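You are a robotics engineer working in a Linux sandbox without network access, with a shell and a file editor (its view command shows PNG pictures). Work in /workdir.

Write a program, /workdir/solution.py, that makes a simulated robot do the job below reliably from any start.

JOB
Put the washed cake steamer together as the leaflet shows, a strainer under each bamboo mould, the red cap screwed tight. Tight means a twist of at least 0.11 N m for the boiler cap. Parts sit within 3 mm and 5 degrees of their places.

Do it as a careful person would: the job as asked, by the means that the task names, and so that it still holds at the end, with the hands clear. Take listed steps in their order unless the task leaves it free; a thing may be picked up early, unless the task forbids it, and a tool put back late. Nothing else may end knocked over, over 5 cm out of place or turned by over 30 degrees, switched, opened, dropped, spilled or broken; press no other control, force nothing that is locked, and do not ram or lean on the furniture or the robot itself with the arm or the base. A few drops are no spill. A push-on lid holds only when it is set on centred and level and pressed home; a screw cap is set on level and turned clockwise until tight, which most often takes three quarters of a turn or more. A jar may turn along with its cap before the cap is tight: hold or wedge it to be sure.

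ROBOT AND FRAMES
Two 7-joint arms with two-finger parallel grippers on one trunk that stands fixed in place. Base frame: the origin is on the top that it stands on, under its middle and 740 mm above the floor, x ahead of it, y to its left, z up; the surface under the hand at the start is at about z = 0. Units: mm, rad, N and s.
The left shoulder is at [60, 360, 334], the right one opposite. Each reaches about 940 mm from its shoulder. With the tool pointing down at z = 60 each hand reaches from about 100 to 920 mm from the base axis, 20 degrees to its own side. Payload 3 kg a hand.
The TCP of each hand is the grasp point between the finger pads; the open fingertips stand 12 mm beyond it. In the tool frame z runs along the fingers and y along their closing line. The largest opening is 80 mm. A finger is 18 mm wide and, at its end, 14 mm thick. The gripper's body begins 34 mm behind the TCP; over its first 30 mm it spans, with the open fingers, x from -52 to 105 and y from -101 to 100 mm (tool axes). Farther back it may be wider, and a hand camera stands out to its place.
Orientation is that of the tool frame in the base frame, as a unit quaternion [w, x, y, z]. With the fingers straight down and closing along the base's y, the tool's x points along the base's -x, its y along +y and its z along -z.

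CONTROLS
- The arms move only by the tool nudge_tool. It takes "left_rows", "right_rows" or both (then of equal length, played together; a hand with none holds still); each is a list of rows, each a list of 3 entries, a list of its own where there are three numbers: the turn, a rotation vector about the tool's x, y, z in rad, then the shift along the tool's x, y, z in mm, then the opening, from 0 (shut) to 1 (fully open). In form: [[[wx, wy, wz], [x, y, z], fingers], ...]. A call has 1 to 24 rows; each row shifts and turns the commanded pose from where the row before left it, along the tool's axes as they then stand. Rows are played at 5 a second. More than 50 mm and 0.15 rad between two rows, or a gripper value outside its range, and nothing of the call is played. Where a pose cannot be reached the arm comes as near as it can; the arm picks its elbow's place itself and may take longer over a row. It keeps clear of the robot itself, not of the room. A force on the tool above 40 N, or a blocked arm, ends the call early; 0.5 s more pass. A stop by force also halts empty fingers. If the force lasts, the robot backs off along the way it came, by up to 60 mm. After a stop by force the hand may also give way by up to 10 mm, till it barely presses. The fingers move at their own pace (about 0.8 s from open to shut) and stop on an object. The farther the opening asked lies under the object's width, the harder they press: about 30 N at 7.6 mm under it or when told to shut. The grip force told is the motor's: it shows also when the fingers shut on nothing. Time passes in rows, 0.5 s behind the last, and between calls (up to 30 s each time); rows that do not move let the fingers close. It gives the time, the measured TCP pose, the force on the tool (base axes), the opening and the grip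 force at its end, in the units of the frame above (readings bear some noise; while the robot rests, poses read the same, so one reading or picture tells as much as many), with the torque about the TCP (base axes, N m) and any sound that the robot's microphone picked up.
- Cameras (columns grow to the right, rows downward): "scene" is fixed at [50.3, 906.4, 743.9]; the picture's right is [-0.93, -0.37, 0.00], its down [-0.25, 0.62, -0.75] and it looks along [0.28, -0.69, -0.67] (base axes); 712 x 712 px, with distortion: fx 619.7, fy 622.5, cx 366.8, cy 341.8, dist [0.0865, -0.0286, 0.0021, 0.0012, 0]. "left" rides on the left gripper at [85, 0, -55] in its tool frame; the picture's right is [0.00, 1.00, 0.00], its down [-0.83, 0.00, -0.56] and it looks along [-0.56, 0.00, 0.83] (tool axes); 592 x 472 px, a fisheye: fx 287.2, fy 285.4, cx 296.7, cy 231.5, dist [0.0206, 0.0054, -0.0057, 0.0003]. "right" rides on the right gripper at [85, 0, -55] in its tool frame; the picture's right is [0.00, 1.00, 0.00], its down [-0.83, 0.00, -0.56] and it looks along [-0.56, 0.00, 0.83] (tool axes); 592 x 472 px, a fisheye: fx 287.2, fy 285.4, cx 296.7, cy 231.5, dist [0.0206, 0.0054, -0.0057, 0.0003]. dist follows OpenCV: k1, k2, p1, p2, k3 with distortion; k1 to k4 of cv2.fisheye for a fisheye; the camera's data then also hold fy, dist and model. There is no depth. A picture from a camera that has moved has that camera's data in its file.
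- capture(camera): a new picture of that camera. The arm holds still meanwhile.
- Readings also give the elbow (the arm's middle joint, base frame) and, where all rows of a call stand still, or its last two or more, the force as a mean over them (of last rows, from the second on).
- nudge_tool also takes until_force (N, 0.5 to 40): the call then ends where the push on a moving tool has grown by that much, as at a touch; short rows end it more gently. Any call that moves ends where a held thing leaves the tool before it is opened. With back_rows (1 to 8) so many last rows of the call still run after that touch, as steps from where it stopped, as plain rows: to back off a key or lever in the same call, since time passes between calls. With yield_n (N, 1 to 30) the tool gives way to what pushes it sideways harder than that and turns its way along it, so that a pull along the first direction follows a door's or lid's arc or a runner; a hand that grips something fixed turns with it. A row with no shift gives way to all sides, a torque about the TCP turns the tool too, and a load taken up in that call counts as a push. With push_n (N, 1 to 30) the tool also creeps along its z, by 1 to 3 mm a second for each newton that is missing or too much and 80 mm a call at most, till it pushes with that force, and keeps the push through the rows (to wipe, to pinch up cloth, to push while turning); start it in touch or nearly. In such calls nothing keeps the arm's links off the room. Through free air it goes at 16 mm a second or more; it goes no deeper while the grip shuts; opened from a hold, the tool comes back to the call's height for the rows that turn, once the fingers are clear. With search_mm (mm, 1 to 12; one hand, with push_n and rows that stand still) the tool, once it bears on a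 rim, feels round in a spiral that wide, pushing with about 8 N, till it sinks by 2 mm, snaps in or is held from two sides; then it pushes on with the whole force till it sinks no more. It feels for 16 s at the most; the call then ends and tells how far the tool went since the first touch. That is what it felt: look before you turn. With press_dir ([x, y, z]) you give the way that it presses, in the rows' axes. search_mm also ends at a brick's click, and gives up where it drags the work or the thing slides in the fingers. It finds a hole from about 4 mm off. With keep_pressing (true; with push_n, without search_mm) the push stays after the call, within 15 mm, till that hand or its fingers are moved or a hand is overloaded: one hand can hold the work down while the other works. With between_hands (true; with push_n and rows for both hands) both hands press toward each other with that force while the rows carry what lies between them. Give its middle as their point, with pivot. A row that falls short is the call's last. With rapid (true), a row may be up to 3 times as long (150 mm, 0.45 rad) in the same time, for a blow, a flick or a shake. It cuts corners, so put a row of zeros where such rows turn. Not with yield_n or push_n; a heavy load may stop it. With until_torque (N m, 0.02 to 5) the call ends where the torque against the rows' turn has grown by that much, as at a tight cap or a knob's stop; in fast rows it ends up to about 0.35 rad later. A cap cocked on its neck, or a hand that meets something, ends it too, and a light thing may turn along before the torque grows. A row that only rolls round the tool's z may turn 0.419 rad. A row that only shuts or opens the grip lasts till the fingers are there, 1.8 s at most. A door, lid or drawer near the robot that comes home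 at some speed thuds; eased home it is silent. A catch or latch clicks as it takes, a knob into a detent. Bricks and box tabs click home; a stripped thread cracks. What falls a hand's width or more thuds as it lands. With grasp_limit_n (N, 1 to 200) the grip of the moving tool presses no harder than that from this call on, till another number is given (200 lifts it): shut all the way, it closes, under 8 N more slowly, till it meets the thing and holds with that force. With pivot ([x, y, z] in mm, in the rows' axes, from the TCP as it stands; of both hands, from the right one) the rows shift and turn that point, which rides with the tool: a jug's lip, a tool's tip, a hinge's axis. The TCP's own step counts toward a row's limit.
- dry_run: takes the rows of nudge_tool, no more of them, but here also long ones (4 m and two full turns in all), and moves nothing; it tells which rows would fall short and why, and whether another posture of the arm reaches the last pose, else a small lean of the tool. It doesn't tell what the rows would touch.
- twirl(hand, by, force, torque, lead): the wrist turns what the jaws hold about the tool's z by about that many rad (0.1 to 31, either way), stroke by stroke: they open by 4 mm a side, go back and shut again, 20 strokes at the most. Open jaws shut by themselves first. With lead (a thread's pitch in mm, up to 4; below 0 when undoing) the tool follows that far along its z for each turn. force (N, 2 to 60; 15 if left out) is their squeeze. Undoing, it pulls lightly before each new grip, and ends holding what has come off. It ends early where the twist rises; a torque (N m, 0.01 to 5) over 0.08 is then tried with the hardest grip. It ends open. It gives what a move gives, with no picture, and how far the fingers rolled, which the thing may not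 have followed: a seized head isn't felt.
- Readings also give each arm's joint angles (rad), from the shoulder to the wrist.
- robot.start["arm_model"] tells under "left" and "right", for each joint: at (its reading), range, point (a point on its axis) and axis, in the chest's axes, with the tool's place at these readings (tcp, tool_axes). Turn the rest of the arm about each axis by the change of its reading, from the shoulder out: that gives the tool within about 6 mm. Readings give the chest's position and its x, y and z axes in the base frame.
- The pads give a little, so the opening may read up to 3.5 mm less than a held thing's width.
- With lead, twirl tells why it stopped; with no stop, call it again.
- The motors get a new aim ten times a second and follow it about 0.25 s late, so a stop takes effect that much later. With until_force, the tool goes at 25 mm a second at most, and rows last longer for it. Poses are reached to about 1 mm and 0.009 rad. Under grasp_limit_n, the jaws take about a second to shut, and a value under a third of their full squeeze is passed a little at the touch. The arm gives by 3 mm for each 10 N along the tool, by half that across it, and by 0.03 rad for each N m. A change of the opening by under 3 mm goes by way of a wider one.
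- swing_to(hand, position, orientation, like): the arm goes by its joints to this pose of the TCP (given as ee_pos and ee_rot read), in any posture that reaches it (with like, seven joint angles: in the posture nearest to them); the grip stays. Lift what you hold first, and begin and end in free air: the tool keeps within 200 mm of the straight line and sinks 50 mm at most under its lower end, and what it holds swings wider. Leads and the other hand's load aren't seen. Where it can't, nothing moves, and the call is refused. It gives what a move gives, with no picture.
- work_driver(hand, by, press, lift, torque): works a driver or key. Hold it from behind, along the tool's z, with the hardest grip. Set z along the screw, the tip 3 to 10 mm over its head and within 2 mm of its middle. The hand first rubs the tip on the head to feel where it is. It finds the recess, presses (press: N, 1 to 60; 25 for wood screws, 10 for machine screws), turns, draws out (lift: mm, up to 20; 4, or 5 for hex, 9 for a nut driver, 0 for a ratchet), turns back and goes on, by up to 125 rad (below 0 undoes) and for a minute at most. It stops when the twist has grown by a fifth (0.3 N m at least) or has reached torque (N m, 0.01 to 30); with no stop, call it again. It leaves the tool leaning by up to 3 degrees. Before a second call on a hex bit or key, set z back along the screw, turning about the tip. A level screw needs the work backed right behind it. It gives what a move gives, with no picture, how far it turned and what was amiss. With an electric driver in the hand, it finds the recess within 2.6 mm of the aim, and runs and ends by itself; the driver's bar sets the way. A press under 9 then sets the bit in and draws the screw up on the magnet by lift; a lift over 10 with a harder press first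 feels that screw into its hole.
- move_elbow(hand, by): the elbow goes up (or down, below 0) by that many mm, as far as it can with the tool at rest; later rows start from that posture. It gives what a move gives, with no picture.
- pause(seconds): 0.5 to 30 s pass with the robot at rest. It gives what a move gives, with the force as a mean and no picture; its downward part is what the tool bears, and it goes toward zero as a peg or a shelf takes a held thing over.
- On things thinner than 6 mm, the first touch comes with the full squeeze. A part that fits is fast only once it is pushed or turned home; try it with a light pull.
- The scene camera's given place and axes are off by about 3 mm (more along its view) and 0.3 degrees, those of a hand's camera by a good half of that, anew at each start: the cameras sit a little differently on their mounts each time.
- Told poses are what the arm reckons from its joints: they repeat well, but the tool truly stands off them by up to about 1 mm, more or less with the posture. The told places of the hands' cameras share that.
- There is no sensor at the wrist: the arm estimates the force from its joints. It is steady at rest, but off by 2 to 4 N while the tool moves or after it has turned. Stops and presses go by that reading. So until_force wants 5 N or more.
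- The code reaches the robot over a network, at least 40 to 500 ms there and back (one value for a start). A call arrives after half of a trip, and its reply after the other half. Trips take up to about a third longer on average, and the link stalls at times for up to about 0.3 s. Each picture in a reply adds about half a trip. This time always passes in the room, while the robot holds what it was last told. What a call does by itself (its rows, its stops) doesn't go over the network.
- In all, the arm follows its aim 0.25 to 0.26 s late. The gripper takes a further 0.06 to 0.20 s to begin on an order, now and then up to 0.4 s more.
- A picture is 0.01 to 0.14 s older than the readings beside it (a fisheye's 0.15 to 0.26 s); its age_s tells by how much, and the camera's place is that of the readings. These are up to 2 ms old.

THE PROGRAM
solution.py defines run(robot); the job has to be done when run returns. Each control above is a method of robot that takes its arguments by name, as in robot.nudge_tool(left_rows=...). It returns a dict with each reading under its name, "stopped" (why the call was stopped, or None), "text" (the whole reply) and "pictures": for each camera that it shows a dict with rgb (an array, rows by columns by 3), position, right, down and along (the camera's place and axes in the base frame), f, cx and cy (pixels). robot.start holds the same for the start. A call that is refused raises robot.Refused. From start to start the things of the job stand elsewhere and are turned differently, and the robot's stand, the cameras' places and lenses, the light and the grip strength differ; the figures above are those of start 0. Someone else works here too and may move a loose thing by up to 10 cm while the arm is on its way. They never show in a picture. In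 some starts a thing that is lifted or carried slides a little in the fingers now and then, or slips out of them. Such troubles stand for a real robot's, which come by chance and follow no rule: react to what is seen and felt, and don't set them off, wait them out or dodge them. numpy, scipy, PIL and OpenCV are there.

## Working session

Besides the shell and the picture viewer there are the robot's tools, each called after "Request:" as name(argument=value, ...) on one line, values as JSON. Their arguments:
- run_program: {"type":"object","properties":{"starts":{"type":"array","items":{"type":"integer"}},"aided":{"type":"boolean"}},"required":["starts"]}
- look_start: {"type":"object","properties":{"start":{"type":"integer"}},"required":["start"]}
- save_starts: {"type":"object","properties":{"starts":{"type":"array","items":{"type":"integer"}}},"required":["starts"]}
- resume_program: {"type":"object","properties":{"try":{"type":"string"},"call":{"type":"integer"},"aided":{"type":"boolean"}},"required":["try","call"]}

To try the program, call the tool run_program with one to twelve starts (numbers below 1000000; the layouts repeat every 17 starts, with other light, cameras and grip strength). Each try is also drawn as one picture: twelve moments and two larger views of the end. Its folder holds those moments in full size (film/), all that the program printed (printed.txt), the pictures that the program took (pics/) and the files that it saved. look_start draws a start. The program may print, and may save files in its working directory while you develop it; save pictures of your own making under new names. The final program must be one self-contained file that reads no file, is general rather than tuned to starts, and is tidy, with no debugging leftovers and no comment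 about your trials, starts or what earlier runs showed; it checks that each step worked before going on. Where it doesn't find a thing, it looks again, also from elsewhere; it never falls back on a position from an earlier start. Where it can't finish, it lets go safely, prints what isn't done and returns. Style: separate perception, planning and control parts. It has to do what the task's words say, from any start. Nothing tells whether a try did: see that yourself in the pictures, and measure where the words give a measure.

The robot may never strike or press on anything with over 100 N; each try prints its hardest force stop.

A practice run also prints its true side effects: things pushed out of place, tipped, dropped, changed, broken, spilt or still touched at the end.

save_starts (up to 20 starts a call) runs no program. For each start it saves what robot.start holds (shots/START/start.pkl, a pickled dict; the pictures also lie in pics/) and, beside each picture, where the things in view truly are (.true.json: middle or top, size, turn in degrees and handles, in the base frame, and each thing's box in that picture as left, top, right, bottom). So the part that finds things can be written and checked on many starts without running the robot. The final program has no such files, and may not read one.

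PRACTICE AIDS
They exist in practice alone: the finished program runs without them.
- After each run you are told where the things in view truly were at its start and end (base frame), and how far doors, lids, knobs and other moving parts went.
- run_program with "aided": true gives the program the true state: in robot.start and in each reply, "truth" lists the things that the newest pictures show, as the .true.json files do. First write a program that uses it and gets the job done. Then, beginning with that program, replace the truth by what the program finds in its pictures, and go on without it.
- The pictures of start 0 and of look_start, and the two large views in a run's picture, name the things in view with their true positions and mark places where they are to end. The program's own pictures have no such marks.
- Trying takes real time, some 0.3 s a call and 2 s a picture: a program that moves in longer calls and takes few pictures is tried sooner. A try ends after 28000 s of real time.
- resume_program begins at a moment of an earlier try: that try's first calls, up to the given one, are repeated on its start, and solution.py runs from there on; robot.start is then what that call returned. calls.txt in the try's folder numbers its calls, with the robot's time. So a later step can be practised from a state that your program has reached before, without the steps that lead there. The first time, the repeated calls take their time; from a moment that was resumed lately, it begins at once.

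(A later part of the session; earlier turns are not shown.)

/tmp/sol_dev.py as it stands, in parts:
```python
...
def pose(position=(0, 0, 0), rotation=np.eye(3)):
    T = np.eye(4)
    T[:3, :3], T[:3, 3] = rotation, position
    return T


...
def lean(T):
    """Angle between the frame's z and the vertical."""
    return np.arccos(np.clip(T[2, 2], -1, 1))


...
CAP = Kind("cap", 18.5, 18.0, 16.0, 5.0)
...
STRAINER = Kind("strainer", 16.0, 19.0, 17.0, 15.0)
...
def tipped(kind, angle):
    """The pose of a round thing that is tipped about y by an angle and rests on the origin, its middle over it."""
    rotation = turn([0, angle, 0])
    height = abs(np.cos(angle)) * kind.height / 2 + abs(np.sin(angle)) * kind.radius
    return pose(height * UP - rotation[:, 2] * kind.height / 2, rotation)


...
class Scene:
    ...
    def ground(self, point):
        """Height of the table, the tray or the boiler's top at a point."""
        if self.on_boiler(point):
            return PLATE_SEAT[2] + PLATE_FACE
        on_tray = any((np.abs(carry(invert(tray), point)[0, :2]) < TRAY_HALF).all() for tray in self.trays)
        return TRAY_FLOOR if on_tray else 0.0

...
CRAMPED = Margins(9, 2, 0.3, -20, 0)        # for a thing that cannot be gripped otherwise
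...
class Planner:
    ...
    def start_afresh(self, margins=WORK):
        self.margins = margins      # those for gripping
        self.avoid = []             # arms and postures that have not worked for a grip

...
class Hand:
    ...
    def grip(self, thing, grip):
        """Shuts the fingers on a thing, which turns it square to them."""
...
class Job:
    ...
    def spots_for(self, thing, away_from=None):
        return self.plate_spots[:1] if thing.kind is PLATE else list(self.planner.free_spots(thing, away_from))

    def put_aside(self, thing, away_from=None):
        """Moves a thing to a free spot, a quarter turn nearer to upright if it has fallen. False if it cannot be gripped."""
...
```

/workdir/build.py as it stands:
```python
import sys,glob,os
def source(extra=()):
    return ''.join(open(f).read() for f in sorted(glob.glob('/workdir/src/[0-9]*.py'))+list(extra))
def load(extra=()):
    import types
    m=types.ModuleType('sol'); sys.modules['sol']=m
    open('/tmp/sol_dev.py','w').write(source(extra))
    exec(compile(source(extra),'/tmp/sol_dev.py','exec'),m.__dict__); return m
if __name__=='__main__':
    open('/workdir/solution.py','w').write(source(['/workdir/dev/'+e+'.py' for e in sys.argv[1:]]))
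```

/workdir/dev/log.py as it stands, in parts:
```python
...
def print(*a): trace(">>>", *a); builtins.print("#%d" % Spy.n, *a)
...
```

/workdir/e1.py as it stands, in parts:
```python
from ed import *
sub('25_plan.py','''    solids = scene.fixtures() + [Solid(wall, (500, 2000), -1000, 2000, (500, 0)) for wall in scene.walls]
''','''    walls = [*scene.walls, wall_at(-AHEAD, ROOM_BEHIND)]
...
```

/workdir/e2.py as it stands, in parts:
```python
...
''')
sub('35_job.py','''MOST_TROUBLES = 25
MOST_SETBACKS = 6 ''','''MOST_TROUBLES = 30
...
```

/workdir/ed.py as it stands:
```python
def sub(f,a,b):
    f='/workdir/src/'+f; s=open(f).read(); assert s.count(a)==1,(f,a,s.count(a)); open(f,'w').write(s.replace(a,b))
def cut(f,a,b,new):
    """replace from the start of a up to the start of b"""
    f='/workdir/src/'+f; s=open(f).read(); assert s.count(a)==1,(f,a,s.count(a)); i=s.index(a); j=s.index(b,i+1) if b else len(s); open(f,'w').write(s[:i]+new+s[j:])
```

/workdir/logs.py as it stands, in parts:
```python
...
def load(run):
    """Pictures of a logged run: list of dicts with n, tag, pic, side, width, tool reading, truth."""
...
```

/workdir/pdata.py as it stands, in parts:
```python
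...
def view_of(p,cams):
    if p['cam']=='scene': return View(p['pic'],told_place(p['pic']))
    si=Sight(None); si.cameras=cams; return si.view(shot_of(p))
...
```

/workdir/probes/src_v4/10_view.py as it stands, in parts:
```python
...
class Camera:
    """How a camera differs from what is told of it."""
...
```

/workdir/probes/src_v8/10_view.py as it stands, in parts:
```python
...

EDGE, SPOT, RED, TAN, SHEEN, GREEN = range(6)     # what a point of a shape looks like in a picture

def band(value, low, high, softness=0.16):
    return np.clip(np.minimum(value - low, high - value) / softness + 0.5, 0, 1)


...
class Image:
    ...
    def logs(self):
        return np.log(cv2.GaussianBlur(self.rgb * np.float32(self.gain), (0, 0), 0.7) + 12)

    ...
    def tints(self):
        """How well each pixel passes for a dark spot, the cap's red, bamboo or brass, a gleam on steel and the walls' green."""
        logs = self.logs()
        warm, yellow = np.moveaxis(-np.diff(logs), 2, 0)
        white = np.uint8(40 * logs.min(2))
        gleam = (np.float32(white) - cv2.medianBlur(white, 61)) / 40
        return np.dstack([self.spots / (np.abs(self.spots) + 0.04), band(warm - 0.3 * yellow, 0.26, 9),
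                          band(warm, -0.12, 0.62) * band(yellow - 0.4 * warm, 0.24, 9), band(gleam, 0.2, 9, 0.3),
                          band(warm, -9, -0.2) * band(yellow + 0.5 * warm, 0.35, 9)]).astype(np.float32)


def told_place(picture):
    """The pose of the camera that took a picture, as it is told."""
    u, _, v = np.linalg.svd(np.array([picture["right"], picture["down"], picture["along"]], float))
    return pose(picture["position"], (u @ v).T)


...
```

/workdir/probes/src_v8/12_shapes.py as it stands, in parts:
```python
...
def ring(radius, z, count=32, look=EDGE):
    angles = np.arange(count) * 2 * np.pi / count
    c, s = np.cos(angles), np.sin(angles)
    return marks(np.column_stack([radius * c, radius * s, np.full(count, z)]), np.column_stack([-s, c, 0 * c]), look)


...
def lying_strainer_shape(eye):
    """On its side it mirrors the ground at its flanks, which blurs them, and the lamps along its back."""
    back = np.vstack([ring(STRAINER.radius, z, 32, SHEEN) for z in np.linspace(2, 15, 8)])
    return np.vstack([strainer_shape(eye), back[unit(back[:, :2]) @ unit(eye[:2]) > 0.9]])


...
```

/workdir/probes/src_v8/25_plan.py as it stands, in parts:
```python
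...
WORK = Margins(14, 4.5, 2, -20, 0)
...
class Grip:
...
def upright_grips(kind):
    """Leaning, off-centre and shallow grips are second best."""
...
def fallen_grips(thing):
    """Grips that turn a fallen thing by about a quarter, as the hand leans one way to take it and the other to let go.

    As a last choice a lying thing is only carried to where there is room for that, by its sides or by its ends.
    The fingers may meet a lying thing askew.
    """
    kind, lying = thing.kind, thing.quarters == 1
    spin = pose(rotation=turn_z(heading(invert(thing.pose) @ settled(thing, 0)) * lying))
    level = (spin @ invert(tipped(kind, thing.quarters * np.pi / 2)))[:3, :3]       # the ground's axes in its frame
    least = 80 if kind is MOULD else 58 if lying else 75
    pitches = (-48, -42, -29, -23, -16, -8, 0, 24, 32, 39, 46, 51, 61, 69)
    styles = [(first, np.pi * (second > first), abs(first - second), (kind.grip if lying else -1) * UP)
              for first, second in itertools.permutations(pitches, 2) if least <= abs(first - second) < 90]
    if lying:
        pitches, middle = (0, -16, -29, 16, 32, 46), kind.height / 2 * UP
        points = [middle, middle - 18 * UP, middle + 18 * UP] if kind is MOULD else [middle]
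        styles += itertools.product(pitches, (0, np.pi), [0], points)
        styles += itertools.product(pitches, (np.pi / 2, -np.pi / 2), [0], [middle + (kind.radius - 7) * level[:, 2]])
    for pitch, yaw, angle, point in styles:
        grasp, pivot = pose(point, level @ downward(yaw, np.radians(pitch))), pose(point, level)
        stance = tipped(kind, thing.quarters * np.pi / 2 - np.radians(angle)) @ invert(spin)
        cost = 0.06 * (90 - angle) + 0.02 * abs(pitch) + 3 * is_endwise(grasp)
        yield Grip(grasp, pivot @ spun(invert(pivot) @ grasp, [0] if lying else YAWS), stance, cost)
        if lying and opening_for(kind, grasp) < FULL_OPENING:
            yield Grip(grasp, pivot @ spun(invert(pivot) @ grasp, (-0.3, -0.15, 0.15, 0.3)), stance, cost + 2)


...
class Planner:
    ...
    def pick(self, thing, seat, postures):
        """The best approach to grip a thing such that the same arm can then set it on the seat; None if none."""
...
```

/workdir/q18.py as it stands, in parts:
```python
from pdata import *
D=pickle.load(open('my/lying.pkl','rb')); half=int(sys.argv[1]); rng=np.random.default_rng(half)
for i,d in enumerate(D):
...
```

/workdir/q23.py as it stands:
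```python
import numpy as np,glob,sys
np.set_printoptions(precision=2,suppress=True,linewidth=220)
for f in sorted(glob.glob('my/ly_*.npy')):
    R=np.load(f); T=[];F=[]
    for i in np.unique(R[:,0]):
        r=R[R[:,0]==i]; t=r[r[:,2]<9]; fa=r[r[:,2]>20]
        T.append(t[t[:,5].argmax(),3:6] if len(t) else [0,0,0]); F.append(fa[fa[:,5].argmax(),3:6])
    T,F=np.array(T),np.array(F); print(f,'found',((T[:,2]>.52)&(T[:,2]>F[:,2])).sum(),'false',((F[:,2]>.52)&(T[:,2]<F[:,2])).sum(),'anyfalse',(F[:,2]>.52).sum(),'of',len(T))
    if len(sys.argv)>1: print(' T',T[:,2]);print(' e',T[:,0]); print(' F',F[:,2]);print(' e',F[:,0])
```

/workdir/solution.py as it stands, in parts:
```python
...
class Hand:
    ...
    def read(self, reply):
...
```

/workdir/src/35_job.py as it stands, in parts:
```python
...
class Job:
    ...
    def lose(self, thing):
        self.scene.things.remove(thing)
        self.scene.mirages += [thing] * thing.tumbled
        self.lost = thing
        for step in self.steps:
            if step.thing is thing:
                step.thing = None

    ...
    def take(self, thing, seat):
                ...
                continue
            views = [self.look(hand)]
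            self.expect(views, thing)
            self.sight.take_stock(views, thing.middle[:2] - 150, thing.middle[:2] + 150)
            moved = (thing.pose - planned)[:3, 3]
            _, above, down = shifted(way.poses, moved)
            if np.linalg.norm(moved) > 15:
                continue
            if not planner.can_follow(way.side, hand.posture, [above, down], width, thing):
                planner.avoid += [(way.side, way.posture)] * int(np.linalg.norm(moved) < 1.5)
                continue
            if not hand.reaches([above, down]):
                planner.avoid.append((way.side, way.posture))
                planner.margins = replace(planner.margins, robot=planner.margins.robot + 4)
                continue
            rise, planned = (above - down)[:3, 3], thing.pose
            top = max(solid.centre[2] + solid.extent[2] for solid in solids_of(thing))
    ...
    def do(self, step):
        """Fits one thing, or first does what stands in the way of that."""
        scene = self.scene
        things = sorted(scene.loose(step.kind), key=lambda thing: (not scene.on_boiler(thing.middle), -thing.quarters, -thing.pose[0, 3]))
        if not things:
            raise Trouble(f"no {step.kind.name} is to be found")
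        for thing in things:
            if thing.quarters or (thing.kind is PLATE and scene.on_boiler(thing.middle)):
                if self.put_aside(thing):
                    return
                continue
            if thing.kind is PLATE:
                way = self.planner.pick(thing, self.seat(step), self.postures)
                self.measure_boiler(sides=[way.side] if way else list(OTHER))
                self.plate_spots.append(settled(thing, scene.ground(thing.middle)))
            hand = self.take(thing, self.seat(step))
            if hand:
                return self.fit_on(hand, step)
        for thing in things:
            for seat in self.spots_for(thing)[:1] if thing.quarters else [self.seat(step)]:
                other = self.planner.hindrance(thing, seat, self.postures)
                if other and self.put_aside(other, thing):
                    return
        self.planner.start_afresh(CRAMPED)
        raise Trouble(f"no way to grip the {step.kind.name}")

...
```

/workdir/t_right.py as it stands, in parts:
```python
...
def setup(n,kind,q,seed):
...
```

```bash
cd /workdir; export OMP_NUM_THREADS=1 OPENBLAS_NUM_THREADS=1; (python3 q22.py top,17,0.15,0.25 > my/o0.txt 2>&1 &); timeout 560 python3 q22.py top,21,0.25,0.3; sleep 20; cat my/o0.txt; python3 q23.py
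```

```text
my/ly_med,61,0.2,0.3.npy found 18 false 9 anyfalse 11 of 28
my/ly_top,17,0.15,0.25.npy found 22 false 1 anyfalse 5 of 28
my/ly_top,21,0.2,0.3.npy found 26 false 0 anyfalse 3 of 28
my/ly_top,21,0.25,0.3.npy found 24 false 1 anyfalse 3 of 28
my/ly_top,31,0.25,0.3.npy found 19 false 7 anyfalse 15 of 28
my/ly_top,31,0.4,0.4.npy found 22 false 5 anyfalse 11 of 28
```

```bash
cd /workdir; export OMP_NUM_THREADS=1 OPENBLAS_NUM_THREADS=1; python3 - <<'E'
from ed import *
sub('10_view.py','''        white = np.uint8(40 * logs.min(2))
        gleam = (np.float32(white) - cv2.medianBlur(white, 61)) / 40
''','''        gleam = cv2.morphologyEx(logs.min(2), cv2.MORPH_TOPHAT, cv2.getStructuringElement(cv2.MORPH_ELLIPSE, (21, 21)))
''')
sub('35_job.py','''        self.planner.start_afresh(CRAMPED)
        raise''','''        for thing in things if self.planner.margins.finger == CRAMPED.finger else []:
            self.lose(thing)
        self.planner.start_afresh(CRAMPED)
        raise''')
E
sed -i 's/lying.pkl/lying2.pkl/' q18.py
(python3 q18.py 0 > my/o0.txt 2>&1 &) ; python3 q18.py 1 > my/o1.txt 2>&1; sleep 30; sort -n my/o0.txt my/o1.txt
```

```text
0 105 180 d263 7s off2 ang177 s0.68 q1 ; off231 ang96 s0.54 q1 || []
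1 105 182 d263 5s off2 ang174 s0.61 q1 ; off297 ang159 s0.53 q1 || []
2 105 187 d182 4s off3 ang177 s0.71 q1 || ['off1 ang1', 'off1 ang1', 'off1 ang1']
3 105 191 d138 5s off1 ang1 s0.85 q1 || ['off1 ang1', 'off1 ang1', 'off1 ang1']
4 105 196 d257 2s NONE || []
5 105 233 d196 7s off7 ang108 s0.55 q1 || ['off2 ang5', 'off1 ang0', 'off7 ang107']
6 105 255 d316 4s off2 ang179 s0.67 q1 || []
7 105 277 d338 4s off7 ang74 s0.66 q1 || []
8 105 279 d325 5s off7 ang72 s0.64 q1 ; off429 ang134 s0.54 q1 || []
9 105 342 d183 5s off1 ang179 s0.58 q1 || ['off1 ang2', 'off1 ang2', 'off1 ang2']
10 105 344 d212 6s off3 ang178 s0.65 q1 || ['off2 ang1', 'off2 ang1', 'off2 ang1']
11 105 368 d223 5s off1 ang177 s0.68 q1 || []
12 105 391 d205 6s off1 ang177 s0.62 q1 || ['off1 ang1', 'off1 ang1', 'off1 ang2']
13 106 169 d270 6s off2 ang176 s0.76 q1 || []
14 106 174 d154 6s off14 ang95 s0.54 q0 || ['off0 ang0', 'off0 ang0', 'off0 ang0']
15 106 178 d127 7s NONE || ['off0 ang0', 'off0 ang0', 'off0 ang0']
16 107 221 d161 6s NONE || ['off1 ang2', 'off2 ang2', 'off1 ang2']
17 107 223 d204 7s off2 ang2 s0.68 q1 || ['off1 ang1', 'off1 ang1', 'off1 ang1']
18 107 229 d151 9s off14 ang91 s0.66 q0 || ['off0 ang0', 'off0 ang0', 'off0 ang0']
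19 108 179 d164 9s off1 ang2 s0.57 q1 || ['off1 ang1', 'off1 ang1', 'off1 ang1']
20 108 181 d208 7s off1 ang2 s0.75 q1 || ['off1 ang1', 'off1 ang1', 'off1 ang1']
21 108 185 d144 8s off13 ang87 s0.59 q0 || ['off13 ang81', 'off4 ang111', 'off13 ang81']
22 108 189 d119 6s NONE || ['off1 ang4', 'off1 ang0', 'off1 ang1']
23 73 210 d169 5s NONE || ['off1 ang0', 'off1 ang0', 'off1 ang0']
24 73 212 d211 5s off3 ang1 s0.63 q1 || ['off2 ang1', 'off2 ang1', 'off1 ang1']
25 73 218 d149 7s off14 ang92 s0.55 q0 || ['off4 ang108', 'off11 ang163', 'off6 ang79']
26 74 221 d209 6s off1 ang1 s0.72 q1 || ['off1 ang1', 'off1 ang1', 'off1 ang1']
27 74 223 d255 6s off1 ang1 s0.62 q1 || []
28 74 229 d273 6s off0 ang177 s0.57 q1 || []
29 74 231 d313 2s off1 ang174 s0.58 q1 || []
30 74 233 d321 5s off4 ang94 s0.57 q1 ; off10 ang89 s0.52 q0 || []
31 74 235 d329 7s off1 ang2 s0.64 q1 || []
32 74 237 d336 5s off8 ang88 s0.55 q1 || []
33 74 341 d339 5s off4 ang107 s0.64 q1 || []
34 111 156 d257 3s off2 ang176 s0.72 q1 || []
35 111 159 d160 5s off0 ang1 s0.62 q1 ; off209 ang24 s0.52 q1 || ['off0 ang0', 'off0 ang2', 'off0 ang3']
36 111 161 d258 4s off2 ang0 s0.77 q1 || []
37 111 163 d270 3s off2 ang1 s0.73 q1 || []
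38 111 165 d266 5s off2 ang177 s0.74 q1 ; off9 ang90 s0.52 q2 || []
39 111 167 d236 2s NONE || []
40 111 184 d221 4s off7 ang4 s0.54 q1 ; off10 ang4 s0.53 q1 || []
41 111 206 d173 6s off1 ang111 s0.62 q1 ; off145 ang89 s0.57 q0 || ['off1 ang1', 'off1 ang1', 'off1 ang1']
42 111 208 d156 5s NONE || ['off1 ang1', 'off1 ang1', 'off1 ang1']
43 111 232 d188 5s off3 ang170 s0.58 q1 || ['off1 ang1', 'off1 ang0', 'off1 ang1']
44 111 234 d211 4s off1 ang1 s0.70 q1 || ['off1 ang0', 'off1 ang0', 'off1 ang1']
```

```bash
cd /workdir; export OMP_NUM_THREADS=1 OPENBLAS_NUM_THREADS=1; python3 - <<'E'
from ed import *
sub('10_view.py','''EDGE, SPOT, RED, TAN, SHEEN, GREEN = range(6)''','''EDGE, SPOT, RED, TAN, GLEAM, WIDE_GLEAM, GREEN = range(7)''')
cut('10_view.py','''        """How well each pixel passes''','''def told_place''','''        """How well each pixel passes for a dark spot, the cap's red, bamboo or brass, gleams on steel and the walls' green."""
        logs = self.logs()
        warm, yellow = np.moveaxis(-np.diff(logs), 2, 0)
        discs = (cv2.getStructuringElement(cv2.MORPH_ELLIPSE, (size, size)) for size in (21, 41))
        gleams = [band(cv2.morphologyEx(logs.min(2), cv2.MORPH_TOPHAT, disc), 0.2, 9, 0.3) for disc in discs]
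        return np.dstack([self.spots / (np.abs(self.spots) + 0.04), band(warm - 0.3 * yellow, 0.26, 9),
                          band(warm, -0.12, 0.62) * band(yellow - 0.4 * warm, 0.24, 9), *gleams,
                          band(warm, -9, -0.2) * band(yellow + 0.5 * warm, 0.35, 9)]).astype(np.float32)


''')
sub('12_shapes.py','''    back = np.vstack([ring(STRAINER.radius, z, 32, SHEEN) for z in np.linspace(2, 15, 8)])''','''    look = GLEAM if np.linalg.norm(eye) > 205 else WIDE_GLEAM
    back = np.vstack([ring(STRAINER.radius, z, 32, look) for z in np.linspace(2, 15, 8)])''')
E
(python3 q18.py 0 > my/o0.txt 2>&1 &) ; python3 q18.py 1 > my/o1.txt 2>&1; sleep 30; sort -n my/o0.txt my/o1.txt | grep -v "|| \[\]"; python3 - <<'E'
from pdata import *
D=pickle.load(open('my/lying2.pkl','rb')); d=D[0]; v=view_of(d['p'],{k:Camera(*c) for k,c in d['cams'].items()}); t=time.time(); v.tints; print(time.time()-t, v.tints.nbytes/1e6)
E
```

```text
2 105 187 d182 8s off3 ang178 s0.76 q1 ; off19 ang169 s0.53 q1 || ['off1 ang1', 'off1 ang1', 'off1 ang1']
3 105 191 d138 10s off1 ang1 s0.85 q1 || ['off1 ang1', 'off1 ang1', 'off1 ang1']
5 105 233 d196 14s off3 ang179 s0.66 q1 || ['off1 ang0', 'off1 ang0', 'off1 ang0']
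9 105 342 d183 12s off1 ang178 s0.70 q1 ; off3 ang69 s0.54 q1 || ['off1 ang2', 'off1 ang2', 'off1 ang2']
10 105 344 d212 11s off3 ang178 s0.65 q1 || ['off2 ang1', 'off2 ang1', 'off2 ang1']
12 105 391 d205 13s off1 ang177 s0.69 q1 || ['off1 ang1', 'off1 ang1', 'off1 ang2']
14 106 174 d154 13s off14 ang95 s0.54 q0 || ['off0 ang0', 'off0 ang0', 'off0 ang0']
15 106 178 d127 12s NONE || ['off0 ang0', 'off0 ang0', 'off0 ang0']
16 107 221 d161 11s off2 ang2 s0.75 q1 || ['off1 ang2', 'off1 ang2', 'off1 ang2']
17 107 223 d204 14s off2 ang2 s0.78 q1 || ['off1 ang1', 'off1 ang1', 'off1 ang1']
18 107 229 d151 13s off14 ang91 s0.66 q0 || ['off0 ang0', 'off0 ang0', 'off0 ang0']
19 108 179 d164 11s off1 ang2 s0.67 q1 || ['off1 ang2', 'off1 ang1', 'off1 ang1']
20 108 181 d208 12s off1 ang2 s0.75 q1 || ['off1 ang1', 'off1 ang1', 'off1 ang1']
21 108 185 d144 13s off2 ang2 s0.68 q1 ; off13 ang87 s0.59 q0 || ['off0 ang0', 'off0 ang0', 'off0 ang1']
22 108 189 d119 9s off1 ang0 s0.80 q1 || ['off1 ang0', 'off1 ang0', 'off1 ang0']
23 73 210 d169 10s off2 ang175 s0.68 q1 || ['off1 ang0', 'off1 ang0', 'off1 ang0']
24 73 212 d211 6s off3 ang1 s0.63 q1 || ['off2 ang1', 'off2 ang1', 'off1 ang1']
25 73 218 d149 15s off14 ang92 s0.55 q0 || ['off4 ang109', 'off0 ang0', 'off4 ang109']
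26 74 221 d209 10s off1 ang1 s0.72 q1 || ['off1 ang1', 'off1 ang1', 'off1 ang1']
35 111 159 d160 7s off2 ang7 s0.73 q1 ; off209 ang24 s0.52 q1 || ['off0 ang0', 'off0 ang1', 'off0 ang1']
41 111 206 d173 12s off1 ang1 s0.79 q1 ; off145 ang89 s0.57 q0 || ['off1 ang1', 'off1 ang1', 'off1 ang1']
42 111 208 d156 12s NONE || ['off1 ang0', 'off1 ang0', 'off1 ang1']
43 111 232 d188 7s off1 ang175 s0.70 q1 || ['off1 ang1', 'off1 ang0', 'off1 ang0']
44 111 234 d211 9s off1 ang1 s0.70 q1 || ['off1 ang0', 'off1 ang0', 'off1 ang1']
0.16093945503234863 6.706176
```

```bash
cd /workdir; python3 build.py log drop drop2; python3 -c "import ast;ast.parse(open('solution.py').read())"
```

```text
(no output)
```

Request:
run_program(starts=[111,113,114,115,116,117], aided=true)

```text
start 111: the program ran to its end; ended at 972 s after 448 calls; force stops 0; side effects: none; picture: runs/025_start111/film.png
truly, at the start (base frame, mm): nozzle plate middle [420.0, 245.0, 26.0], turned -90.0 degrees; steam strainer middle [240.0, 110.0, 14.0], turned 150.0 degrees; bamboo mould middle [210.0, -279.0, 42.0], turned -171.0 degrees; steam strainer middle [95.0, -17.0, 10.0], turned -78.0 degrees; bamboo mould middle [473.0, -425.0, 42.0], turned 147.0 degrees; steam strainer middle [499.0, -98.0, 10.0], turned -65.0 degrees; bamboo mould middle [474.0, -174.0, 38.0], turned 171.0 degrees; steam strainer middle [176.0, -32.0, 10.0], turned -53.0 degrees; bamboo mould middle [332.0, -485.0, 42.0], turned -93.0 degrees; boiler cap middle [160.0, -113.0, 9.0], turned -30.0 degrees; steamer leaflet middle [660.0, -96.0, 133.0], turned -94.0 degrees; mould tray middle [328.0, -405.0, 7.0], turned -89.0 degrees; steamer boiler middle [335.0, -75.0, 57.0], turned -90.0 degrees
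truly, at the end (base frame, mm): nozzle plate middle [335.0, -41.0, 109.0], turned -90.0 degrees; steam strainer middle [292.0, -98.0, 110.0], turned -104.0 degrees; bamboo mould middle [293.0, 16.0, 138.0], turned 23.0 degrees; bamboo mould middle [292.0, -98.0, 138.0], turned -175.0 degrees; steam strainer middle [377.0, -100.0, 110.0], turned -28.0 degrees; bamboo mould middle [377.0, -100.0, 138.0], turned -168.0 degrees; bamboo mould middle [378.0, 17.0, 138.0], turned -41.0 degrees; boiler cap middle [333.0, -175.0, 111.0], turned -19.0 degrees
truly, parts that move: hall door lever turns from 0 (shut) to 40 (open) degrees: -0 at the start, -0 to -0 on the way, -0 at the end
#32 DROP mid cap [ 199.5 -131.   124.4] 0.30834492646929634
#34 Trouble: the cap has left the fingers
#153 DROP over strainer [288.7 -72.6 168.7] 0.23914707930304993
#155 Trouble: the strainer has left the fingers
#376 DROP mid mould [ 276.5 -269.   146.2] 0.6732736896249317
#378 Trouble: the mould has left the fingers
#446 The steamer is put together.
cpu 259 s

start 113: the program ran to its end; ended at 1355 s after 401 calls; force stops 0; side effects: none; picture: runs/025_start113/film.png
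truly, at the start (base frame, mm): nozzle plate middle [412.0, 140.0, 26.0], turned -91.0 degrees; steam strainer middle [344.0, 3.0, 14.0], turned 30.0 degrees; bamboo mould middle [404.0, -442.0, 42.0], turned -113.0 degrees; steam strainer middle [244.0, 350.0, 10.0], turned 57.0 degrees; bamboo mould middle [433.0, -640.0, 42.0], turned 100.0 degrees; steam strainer middle [117.0, -173.0, 10.0], turned -91.0 degrees; bamboo mould middle [248.0, -446.0, 42.0], turned -155.0 degrees; steam strainer middle [226.0, 186.0, 14.0], turned 131.0 degrees; bamboo mould middle [196.0, -564.0, 42.0], turned 23.0 degrees; boiler cap middle [353.0, -644.0, 13.0], turned -175.0 degrees; steamer leaflet middle [661.0, -166.0, 133.0], turned -94.0 degrees; steamer boiler middle [335.0, -175.0, 57.0], turned -90.0 degrees; nozzle tray middle [347.0, 141.0, 7.0], turned -91.0 degrees; mould tray middle [340.0, -526.0, 7.0], turned -94.0 degrees
truly, at the end (base frame, mm): nozzle plate middle [333.0, -140.0, 109.0], turned -89.0 degrees; steam strainer middle [376.0, -197.0, 110.0], turned -60.0 degrees; bamboo mould middle [404.0, -442.0, 42.0], turned -113.0 degrees; steam strainer middle [25.0, -261.0, 10.0], turned 90.0 degrees; bamboo mould middle [270.0, -450.0, 42.0], turned 33.0 degrees; steam strainer middle [373.0, -82.0, 110.0], turned -99.0 degrees; bamboo mould middle [389.0, 70.0, 42.0], turned -163.0 degrees; steam strainer middle [292.0, -199.0, 110.0], turned 116.0 degrees; bamboo mould middle [196.0, -564.0, 42.0], turned 23.0 degrees; boiler cap middle [334.0, -275.0, 111.0], turned 74.0 degrees
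#84 DROP lift nozzle plate [412.4 138.4 132.3] 0.29858803574943915
#86 Trouble: the nozzle plate has left the fingers
#153 DROP over strainer [ 268.  -208.2  168.8] 0.22880849947490897
#155 Trouble: the strainer has left the fingers
#214 Trouble: no way to grip the strainer
#214 Trouble: no way to grip the strainer
#233 Trouble: the strainer is no longer where it was
#238 Trouble: no way to grip the strainer
#242 Trouble: no way to grip the strainer
#268 Trouble: the strainer is no longer where it was
#302 Trouble: the strainer is no longer where it was
#336 Trouble: the strainer is no longer where it was
#397 Trouble: the strainer is no longer where it was
#401 Not done: strainer not fitted, mould not fitted, mould not fitted, mould not fitted, mould not fitted
cpu 649 s

start 114: the program ran to its end; ended at 948 s after 416 calls; force stops 0; side effects: none; picture: runs/025_start114/film.png
truly, at the start (base frame, mm): nozzle plate middle [412.0, 193.0, 26.0], turned -7.0 degrees; steam strainer middle [128.0, 155.0, 10.0], turned 138.0 degrees; bamboo mould middle [427.0, -385.0, 42.0], turned -119.0 degrees; steam strainer middle [423.0, 66.0, 14.0], turned -73.0 degrees; bamboo mould middle [410.0, -515.0, 42.0], turned -46.0 degrees; steam strainer middle [203.0, -193.0, 10.0], turned -79.0 degrees; bamboo mould middle [333.0, -386.0, 42.0], turned -177.0 degrees; steam strainer middle [124.0, -104.0, 10.0], turned 103.0 degrees; bamboo mould middle [219.0, -365.0, 42.0], turned 148.0 degrees; boiler cap middle [194.0, -451.0, 13.0], turned 167.0 degrees; mould tray middle [335.0, -497.0, 7.0], turned -90.0 degrees; steamer leaflet middle [655.0, -159.0, 133.0], turned -94.0 degrees
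truly, at the end (base frame, mm): nozzle plate middle [335.0, -140.0, 109.0], turned -90.0 degrees; bamboo mould middle [378.0, -197.0, 138.0], turned -66.0 degrees; steam strainer middle [378.0, -198.0, 110.0], turned 98.0 degrees; bamboo mould middle [293.0, -198.0, 138.0], turned 14.0 degrees; steam strainer middle [293.0, -198.0, 110.0], turned -71.0 degrees; bamboo mould middle [376.0, -82.0, 138.0], turned -71.0 degrees; bamboo mould middle [293.0, -82.0, 138.0], turned 164.0 degrees; boiler cap middle [334.0, -275.0, 111.0], turned -165.0 degrees
truly, parts that move: hall door lever turns from 0 (shut) to 40 (open) degrees: -0 at the start, -0 to -0 on the way, -0 at the end
#30 DROP mid cap [ 255.4 -491.1  118.8] 0.256605267489094
#32 Trouble: the cap has left the fingers
#120 DROP over strainer [ 374.3 -171.9  169.8] 0.04413384312760949
#122 Trouble: the strainer has left the fingers
#351 DROP lift mould [ 334.2 -385.9  146. ] 0.13509263582168402
#353 Trouble: the mould has left the fingers
#416 The steamer is put together.
cpu 263 s

start 115: the program ran to its end; ended at 876 s after 416 calls; force stops 0; side effects: none; picture: runs/025_start115/film.png
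truly, at the start (base frame, mm): nozzle plate middle [403.0, 180.0, 26.0], turned 109.0 degrees; steam strainer middle [232.0, 359.0, 10.0], turned 95.0 degrees; bamboo mould middle [392.0, -588.0, 42.0], turned -37.0 degrees; steam strainer middle [494.0, 28.0, 14.0], turned 172.0 degrees; bamboo mould middle [476.0, -290.0, 38.0], turned 71.0 degrees; steam strainer middle [217.0, -105.0, 10.0], turned 30.0 degrees; bamboo mould middle [258.0, -441.0, 42.0], turned -180.0 degrees; steam strainer middle [317.0, 11.0, 14.0], turned 80.0 degrees; bamboo mould middle [211.0, -580.0, 42.0], turned -35.0 degrees; boiler cap middle [150.0, -99.0, 9.0], turned 24.0 degrees; steamer leaflet middle [658.0, -176.0, 133.0], turned -91.0 degrees; steamer boiler middle [335.0, -175.0, 57.0], turned -90.0 degrees; nozzle tray middle [355.0, 145.0, 7.0], turned -90.0 degrees; mould tray middle [319.0, -517.0, 7.0], turned -98.0 degrees
truly, at the end (base frame, mm): nozzle plate middle [334.0, -141.0, 109.0], turned 90.0 degrees; steam strainer middle [375.0, -82.0, 110.0], turned 140.0 degrees; bamboo mould middle [293.0, -198.0, 138.0], turned 46.0 degrees; steam strainer middle [377.0, -198.0, 110.0], turned 93.0 degrees; bamboo mould middle [377.0, -198.0, 138.0], turned 129.0 degrees; steam strainer middle [292.0, -82.0, 110.0], turned 37.0 degrees; bamboo mould middle [376.0, -82.0, 138.0], turned -46.0 degrees; steam strainer middle [292.0, -198.0, 110.0], turned 80.0 degrees; bamboo mould middle [292.0, -81.0, 138.0], turned 133.0 degrees; boiler cap middle [334.0, -275.0, 111.0], turned -117.0 degrees
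#81 DROP lift nozzle plate [403.2 180.5 131.9] 0.33232903876717745
#83 Trouble: the nozzle plate has left the fingers
#128 DROP mid strainer [465.1 -43.7 133.6] 0.36803444932092444
#130 Trouble: the strainer has left the fingers
#309 DROP over mould [419.2 -58.2 196.9] 0.09738683130195647
#311 Trouble: the mould has left the fingers
#416 The steamer is put together.
cpu 244 s

start 116: the program ran to its end; ended at 793 s after 371 calls; force stops 0; side effects: none; picture: runs/025_start116/film.png
truly, at the start (base frame, mm): nozzle plate middle [414.0, 369.0, 26.0], turned -74.0 degrees; steam strainer middle [226.0, 442.0, 14.0], turned -34.0 degrees; bamboo mould middle [497.0, -194.0, 42.0], turned -92.0 degrees; steam strainer middle [251.0, 549.0, 10.0], turned -172.0 degrees; bamboo mould middle [236.0, -370.0, 42.0], turned -111.0 degrees; steam strainer middle [214.0, 384.0, 14.0], turned 127.0 degrees; bamboo mould middle [406.0, -275.0, 42.0], turned -16.0 degrees; steam strainer middle [195.0, 242.0, 14.0], turned -55.0 degrees; bamboo mould middle [496.0, -408.0, 42.0], turned -31.0 degrees; boiler cap middle [421.0, -407.0, 13.0], turned -6.0 degrees; steamer leaflet middle [659.0, 42.0, 133.0], turned -86.0 degrees; mould tray middle [347.0, -291.0, 7.0], turned -91.0 degrees; steamer boiler middle [335.0, 25.0, 57.0], turned -90.0 degrees
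truly, at the end (base frame, mm): nozzle plate middle [334.0, 60.0, 109.0], turned 89.0 degrees; bamboo mould middle [376.0, 118.0, 138.0], turned -48.0 degrees; steam strainer middle [376.0, 2.0, 110.0], turned 128.0 degrees; bamboo mould middle [375.0, 3.0, 138.0], turned 159.0 degrees; bamboo mould middle [291.0, 4.0, 138.0], turned -68.0 degrees; steam strainer middle [291.0, 3.0, 110.0], turned -111.0 degrees; bamboo mould middle [292.0, 119.0, 138.0], turned 75.0 degrees; boiler cap middle [333.0, -76.0, 111.0], turned 166.0 degrees
#74 DROP lift nozzle plate [412.6 369.5 131.2] 0.23093477964942316
#76 Trouble: the nozzle plate has left the fingers
#118 Trouble: the strainer is no longer where it was
#136 DROP over strainer [334.3 150.1 168.5] 0.12570535464030655
#138 Trouble: the strainer has left the fingers
#311 DROP mid mould [ 405.8 -275.   146. ] 0.13852741483186454
#313 Trouble: the mould has left the fingers
#371 The steamer is put together.
cpu 256 s

start 117: the program ran to its end; ended at 849 s after 278 calls; force stops 0; side effects: none; picture: runs/025_start117/film.png
truly, at the start (base frame, mm): nozzle plate middle [410.0, 337.0, 26.0], turned -90.0 degrees; steam strainer middle [241.0, 225.0, 14.0], turned -135.0 degrees; bamboo mould middle [482.0, 32.0, 38.0], turned -32.0 degrees; steam strainer middle [278.0, 360.0, 14.0], turned -54.0 degrees; bamboo mould middle [318.0, -371.0, 42.0], turned -106.0 degrees; steam strainer middle [221.0, 401.0, 14.0], turned 92.0 degrees; bamboo mould middle [390.0, -210.0, 42.0], turned -101.0 degrees; steam strainer middle [156.0, 130.0, 10.0], turned 70.0 degrees; bamboo mould middle [478.0, -271.0, 42.0], turned 2.0 degrees; boiler cap middle [204.0, -275.0, 13.0], turned 47.0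 degrees; steamer leaflet middle [658.0, 62.0, 133.0], turned -87.0 degrees; mould tray middle [350.0, -288.0, 7.0], turned -90.0 degrees; steamer boiler middle [335.0, 25.0, 57.0], turned -90.0 degrees; nozzle tray middle [345.0, 337.0, 7.0], turned -90.0 degrees
truly, at the end (base frame, mm): nozzle plate middle [333.0, 60.0, 109.0], turned -91.0 degrees; steam strainer middle [290.0, 3.0, 110.0], turned 165.0 degrees; bamboo mould middle [390.0, 350.0, 42.0], turned -63.0 degrees; steam strainer middle [375.0, 1.0, 110.0], turned -24.0 degrees; bamboo mould middle [318.0, -371.0, 42.0], turned -106.0 degrees; steam strainer middle [433.0, 131.0, 10.0], turned 41.0 degrees; bamboo mould middle [390.0, -210.0, 42.0], turned -101.0 degrees; steam strainer middle [376.0, 117.0, 110.0], turned 40.0 degrees; bamboo mould middle [478.0, -271.0, 42.0], turned 2.0 degrees; boiler cap middle [331.0, -75.0, 111.0], turned 104.0 degrees
#25 Trouble: the cap is no longer where it was
#42 DROP lift cap [ 289.8 -311.5  119.1] 0.3427604488036265
#44 Trouble: the cap has left the fingers
#179 DROP over strainer [421.8 129.7 168.7] 0.030582707489162884
#181 Trouble: the strainer has left the fingers
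#210 Trouble: no way to grip the strainer
#210 Trouble: no way to grip the strainer
#221 Trouble: the strainer is no longer where it was
#248 Trouble: no way to grip the strainer
#250 Trouble: no way to grip the strainer
#262 Trouble: the strainer is no longer where it was
#264 Trouble: no way to grip the strainer
#274 Trouble: no way to grip the strainer
#276 Trouble: no way to grip the strainer
#278 Not done: strainer not fitted, mould not fitted, mould not fitted, mould not fitted, mould not fitted
cpu 404 s
```

```bash
cd /workdir; for r in 117 113; do echo == $r; grep -A400 "DROP over" runs/025_start$r/trace.txt | grep -E "^ +(strangers|locate) strainer.*err \[ *-?[0-9]\.[0-9]? +-?[0-9]\.|>>>|take/" | cut -c1-170 | grep -v "tilt 0" | head -20; done; python3 - <<'E'
import pickle
for r in (117,113):
    L=pickle.load(open(f'runs/025_start{r}/log.pkl','rb'))
    s=set()
    for n,name,kw,rep,tag in L:
        for t in rep.get('truth') or []:
            if 'strainer' in t['name'] and n>150 and t['centre'][2]<30: s.add((tuple(t['centre']),t['tilt']))
    print(r,s)
E
```

```text
== 117
>>> DROP over strainer [421.8 129.7 168.7] 0.030582707489162884
>>> Trouble: the strainer has left the fingers
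      strangers strainer [433.3 127.9  -0.1] lean 2.5 moved [-0.  -1.9 -0.1] e0.88 c-0.06 v1.00 s0.51 err [ 0.7 -3.  -0.6] (true tilt 180)
      strangers strainer [433.3 129.2  19. ] lean 176.7 moved [-0.9  1.1  0.1] e0.92 c0.92 v1.00 s0.92 err [-0.3 -1.8 -0.5] (true tilt 180)
      locate strainer [433.4 129.8  19.1] lean 176.1 moved [0.2 0.6 0.2] e0.92 c0.92 v1.00 s0.92 err [-0.2 -1.2 -0.3] (true tilt 180)
  #184 t510 do/take/set_fingers nudge r 1 rows  [460.5, 130.2, 176.4] w45.2 F[-0.6, 0.4, -0.7] 
  #185 t512 take/go/travel swing r dq0.005 [373.1, 202.4, 233.0] w45.2 F[-0.4, -1.5, -2.3] 
  #186 t515 take/go/travel swing r dq0.043 [155.5, 129.3, 123.3] w45.2 F[-1.2, -1.6, -2.2] 
  #187 t0 do/take/look captu r  
  #191 t0 do/take/look captu r  
  #193 t531 take/grip/set_fingers nudge r 1 rows  [156.5, 130.2, 17.3] w31.2 F[0.6, -0.3, -1.1] 
  #194 t533 take/back_out/move nudge r 5 rows  [155.6, 129.8, 63.4] w31.2 F[-0.5, -0.8, -1.8] 
  #195 t535 take/back_out/move nudge r 7 rows  [156.4, 130.1, 124.2] w31.2 F[-0.8, -0.2, -0.7] 
>>> Trouble: no way to grip the strainer
>>> Trouble: no way to grip the strainer
      strangers strainer [433.6 131.7  -0.3] lean 1.6 moved [ 2.   1.9 -0.3] e0.91 c-0.07 v1.00 s0.52 err [ 0.9  0.9 -0.8] (true tilt 180)
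      strangers strainer [432.8 131.5  18.5] lean 178.2 moved [-1.4 -0.4 -0.2] e0.94 c0.94 v1.00 s0.94 err [-0.5  0.4 -1. ] (true tilt 180)
      strangers strainer [433.4 130.2   6.8] lean 0.7 moved [-0.1  0.4  6.8] e0.90 c-0.06 v1.00 s0.52 err [ 0.5 -0.9  6.3] (true tilt 180)
      strangers strainer [433.2 130.4  24.3] lean 179.8 moved [-0.4  0.3 -1.4] e0.85 c0.85 v1.00 s0.85 err [ 0.2 -0.6  4.8] (true tilt 180)
      strangers strainer [430.6 131.2   1.8] lean 3.1 moved [-0.7 -0.9  1.8] e0.86 c-0.12 v1.00 s0.47 err [-2.8  0.6  1.2] (true tilt 180)
== 113
>>> DROP over strainer [ 268.  -208.2  168.8] 0.22880849947490897
>>> Trouble: the strainer has left the fingers
      strangers strainer [  28.6 -261.1   -0.4] lean 4.8 moved [-0.5 -1.7 -0.4] e0.72 c0.72 v0.91 s0.72 err [ 2.8 -0.3 -1. ] (true tilt 180)
      strangers strainer [  28.6 -261.2   -0.7] lean 5.7 moved [ 0.  -0.1 -0.2] e0.73 c0.73 v0.91 s0.73 err [ 2.7 -0.3 -1.2] (true tilt 180)
  #159 t499 do/take/set_fingers nudge r 1 rows  [380.5, -359.7, 599.6] w44.7 F[-1.0, 0.0, -3.2] 
  #161 t504 take/go/travel swing r dq0.117 [465.6, -55.4, 373.4] w44.7 F[-2.4, -0.8, -3.5] 
  #162 t505 take/go/travel swing r dq0.019 [226.1, 185.3, 125.3] w44.7 F[-1.2, 0.4, -3.0] 
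  #163 t0 do/take/look captu r  
  #167 t0 do/take/look captu r  
  #169 t524 take/grip/set_fingers nudge r 1 rows  [226.0, 185.9, 21.4] w30.7 F[-0.8, -0.7, 0.3] 
  #170 t526 take/back_out/move nudge r 5 rows  [225.6, 186.0, 66.5] w30.7 F[-0.9, 0.3, -0.1] 
  #171 t528 take/back_out/move nudge r 6 rows  [226.2, 186.0, 125.7] w30.7 F[0.2, -0.5, -0.8] 
  #186 t552 do/take/set_fingers nudge l 1 rows  [380.0, 359.4, 599.5] w45.0 F[0.8, -1.7, 1.8] 
  #188 t558 take/go/travel swing l dq0.004 [474.0, 115.6, 283.4] w45.0 F[-0.4, 1.5, 4.0] 
  #189 t560 take/go/travel swing l dq0.019 [128.3, -135.1, 161.7] w45.0 F[0.0, 1.8, 2.1] 
  #190 t561 take/go/travel swing l dq0.033 [128.7, -134.8, 121.5] w45.0 F[0.1, 1.3, 2.5] 
  #191 t0 do/take/look captu l  
  #195 t0 do/take/look captu l  
  #197 t579 take/grip/set_fingers nudge l 1 rows  [116.7, -173.1, 17.3] w30.7 F[3.6, -0.5, 0.0] 
  #198 t580 take/back_out/move nudge l 5 rows  [117.0, -173.7, 62.4] w30.7 F[1.1, -2.6, -0.8] 
117 {((156.0, 130.0, 10.0), 0), ((221.0, 400.0, 14.0), 0), ((221.0, 401.0, 14.0), 0), ((433.0, 131.0, 10.0), 180)}
113 {((117.0, -173.0, 10.0), 0), ((25.0, -261.0, 10.0), 180), ((116.0, -172.0, 10.0), 0), ((226.0, 186.0, 14.0), 0), ((25.0, -261.0, 11.0), 175)}
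```

```bash
cd /workdir; export OMP_NUM_THREADS=1 OPENBLAS_NUM_THREADS=1; python3 - <<'E'
from ed import *
sub('25_plan.py','''    As a last choice a lying thing is only carried to where there is room for that, by its sides or by its ends.
    The fingers may meet a lying thing askew.
''','''    As a last choice it is only carried to where there is room for that: a lying thing by its sides or by its ends.
    The fingers may meet a lying thing askew.
''')
sub('25_plan.py','''[middle + (kind.radius - 7) * level[:, 2]])
''','''[middle + (kind.radius - 7) * level[:, 2]])
    else:
        flip = tipped(kind, np.pi)
        yield from (Grip(flip @ grip.grasp, flip @ grip.tools, flip, grip.cost + 6) for grip in upright_grips(kind))
''')
E
cat > t_wall.py <<'E'
import sys; A=sys.argv
from t_right import *
for n,kind,q,xy in [(15,STRAINER,2,(433,131)),(15,STRAINER,0,(433,131)),(15,STRAINER,2,(237,60)),(15,STRAINER,0,(237,60)),(15,STRAINER,2,(330,178)),(15,STRAINER,0,(330,178)),(15,CAP,2,(330,-131)),(15,CAP,0,(330,-131))][int(A[1])::2]:
    f,j,t,mine=setup(n,kind,q or 2,1); sc=j.scene
    t.pose=pose([*xy,sc.ground(np.array([*xy,0.]))])@tipped(kind,q*np.pi/2); mine.pose=t.pose.copy(); t0=time.time()
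    for o in list(sc.things):
        if o is not mine and not o.fitted and np.linalg.norm(o.middle-mine.middle)<150: sc.things.remove(o)
    out=[]
    for m in (WORK,CRAMPED):
        j.planner.start_afresh(m); way=j.planner.pick(mine,j.spots_for(mine)[0],j.postures)
        out.append(way and (way.side,round(way.grip.cost,1),round(180-np.degrees(lean(way.poses[2])))))
    if q and way:
        for _ in range(4):
            if mine.quarters: j.put_aside(mine); out.append((mine.quarters,mine.middle))
    print(kind.name,q,xy,out,'%.0fs'%(time.time()-t0),flush=True)
E
(python3 t_wall.py 0 > my/o0.txt 2>&1 &) ; python3 t_wall.py 1 > my/o1.txt 2>&1; sleep 30; cat my/o0.txt my/o1.txt
```

```text
strainer 2 (433, 131) [('left', 8.1, 39), ('left', 8.1, 39), (2, array([433. , 131. ,   9.5])), (2, array([433. , 131. ,   9.5])), (2, array([433. , 131. ,   9.5])), (2, array([433. , 131. ,   9.5]))] 51s
strainer 0 (433, 131) [('left', 2.1, 39), ('left', 2.1, 39)] 5s
strainer 0 (237, 60) [('right', 1.1, 32), ('right', 1.1, 32)] 5s
strainer 0 (330, 178) [('left', 4.4, 51), ('right', 2.5, 16)] 6s
cap 0 (330, -131) [None, ('left', 3.1, 32)] 3s
```

```bash
cd /workdir; export OMP_NUM_THREADS=1 OPENBLAS_NUM_THREADS=1; cat my/o0.txt; pkill -f t_wall.py; cat > t_wall2.py <<'E'
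import sys; A=sys.argv
from t_right import *
n,kind,q,xy=15,STRAINER,2,(433,131)
f,j,t,mine=setup(n,kind,q or 2,1); sc=j.scene
t.pose=pose([*xy,sc.ground(np.array([*xy,0.]))])@tipped(kind,q*np.pi/2); mine.pose=t.pose.copy(); t0=time.time()
for o in list(sc.things):
    if o is not mine and not o.fitted and np.linalg.norm(o.middle-mine.middle)<150: sc.things.remove(o); f.things[:]=[x for x in f.things if np.linalg.norm(x.middle-o.middle)>1]
def spy(obj,name):
    g=getattr(obj,name)
    def h(*a,**k):
        r=g(*a,**k); print(name,r if not isinstance(r,Approach) else (r.side,r.grip.cost)); return r
    setattr(obj,name,h)
for nm in ('pick','can_follow'): spy(j.planner,nm)
spy(j,'go')
for _ in range(4):
    if mine.quarters: print(j.put_aside(mine),mine.quarters,mine.middle)
E
timeout 200 python3 t_wall2.py
```

```text
strainer 2 (433, 131) [('left', 8.1, 39), ('left', 8.1, 39), (2, array([433. , 131. ,   9.5])), (2, array([433. , 131. ,   9.5])), (2, array([433. , 131. ,   9.5])), (2, array([433. , 131. ,   9.5]))] 51s
    let go strainer at lean 105 tool lean 29
    let go strainer at lean 15 tool lean 29
strainer 2 (237, 60) [('right', np.float64(1.8), 46), ('right', np.float64(1.8), 46), (1, array([390., 270.,  20.])), (0, array([390. , 270. ,  13.5]))] 6s
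pick ('left', 8.065000000000001)
go True
can_follow True
go True
    let go strainer at lean 180 tool lean 39
True 2 [390.  270.   13.5]
pick ('left', np.float64(1.48))
go True
can_follow True
go True
    let go strainer at lean 105 tool lean 46
True 1 [390. 270.  20.]
pick ('right', np.float64(4.1))
go True
can_follow True
go True
    let go strainer at lean 22 tool lean 29
True 0 [390.  270.   13.5]
```

```bash
cd /workdir; python3 build.py; awk 'length>125 {print FILENAME": "FNR": "length}' src/*.py | wc -l; awk 'length>130 {print FILENAME": "FNR": "$0}' src/*.py; python3 - <<'E'
import ast,collections,re
s=open('solution.py').read(); t=ast.parse(s)
words=collections.Counter(re.findall(r'[A-Za-z_][A-Za-z_0-9]*',s))
names=set()
for n in ast.walk(t):
    if isinstance(n,(ast.FunctionDef,ast.ClassDef)): names.add(n.name)
    if isinstance(n,ast.Name) and isinstance(n.ctx,ast.Store): names.add(n.id)
    if isinstance(n,ast.Attribute) and isinstance(n.ctx,ast.Store): names.add(n.attr)
    if isinstance(n,ast.arg): names.add(n.arg)
    if isinstance(n,ast.alias): names.add(n.asname or n.name)
print([n for n in names if words[n]<2])
for f in ast.walk(t):
    if isinstance(f,ast.FunctionDef):
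        st={n.id for n in ast.walk(f) if isinstance(n,ast.Name) and isinstance(n.ctx,ast.Store)}|{a.arg for a in ast.walk(f.args) if isinstance(a,ast.arg)}
        ld={n.id for n in ast.walk(f) if isinstance(n,ast.Name) and isinstance(n.ctx,ast.Load)}
        if st-ld-{'_','self'}: print(f.name,st-ld-{'_','self'})
print(len(s.split('\n')))
E
grep -n -B3 "^# ======" solution.py | grep -c "^[0-9]*-$"
```

```text
14
src/12_shapes.py: 133:     corners = np.array([(8.8, 41.5, 9.8), (8.8, 49.2, 9.8), (8.8, 49.2, -4.3), (-9.9, 49.2, -4.3), (-9.9, 40.9, -4.3), (-9.9, 40.9, 2)])
src/16_sight.py: 200:         return min(solid.distance(thing.middle[None])[0] for solid in solids) > min(thing.kind.radius - 3, thing.kind.height / 2 - 4)
src/16_sight.py: 203:         """Forgets the nearest loose thing like a newcomer that the views do not show at its place. Tells whether there was one."""
src/16_sight.py: 205:             if np.linalg.norm(thing.middle - newcomer.middle) < 220 and not self.locate(nearest_views(views, thing.middle), thing):
src/25_plan.py: 492:                 yield spots[sum(space.room_of_tool(spots @ pose(40 * UP, downward(0, pitch))) for pitch in (0.8, 0.4, -0.4)).argmax()]
src/35_job.py: 362:         things = sorted(scene.loose(step.kind), key=lambda thing: (not scene.on_boiler(thing.middle), -thing.quarters, -thing.pose[0, 3]))
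[]
tray_shape {'eye'}
leaflet_shape {'eye'}
pads_shape {'eye'}
2282
23
```

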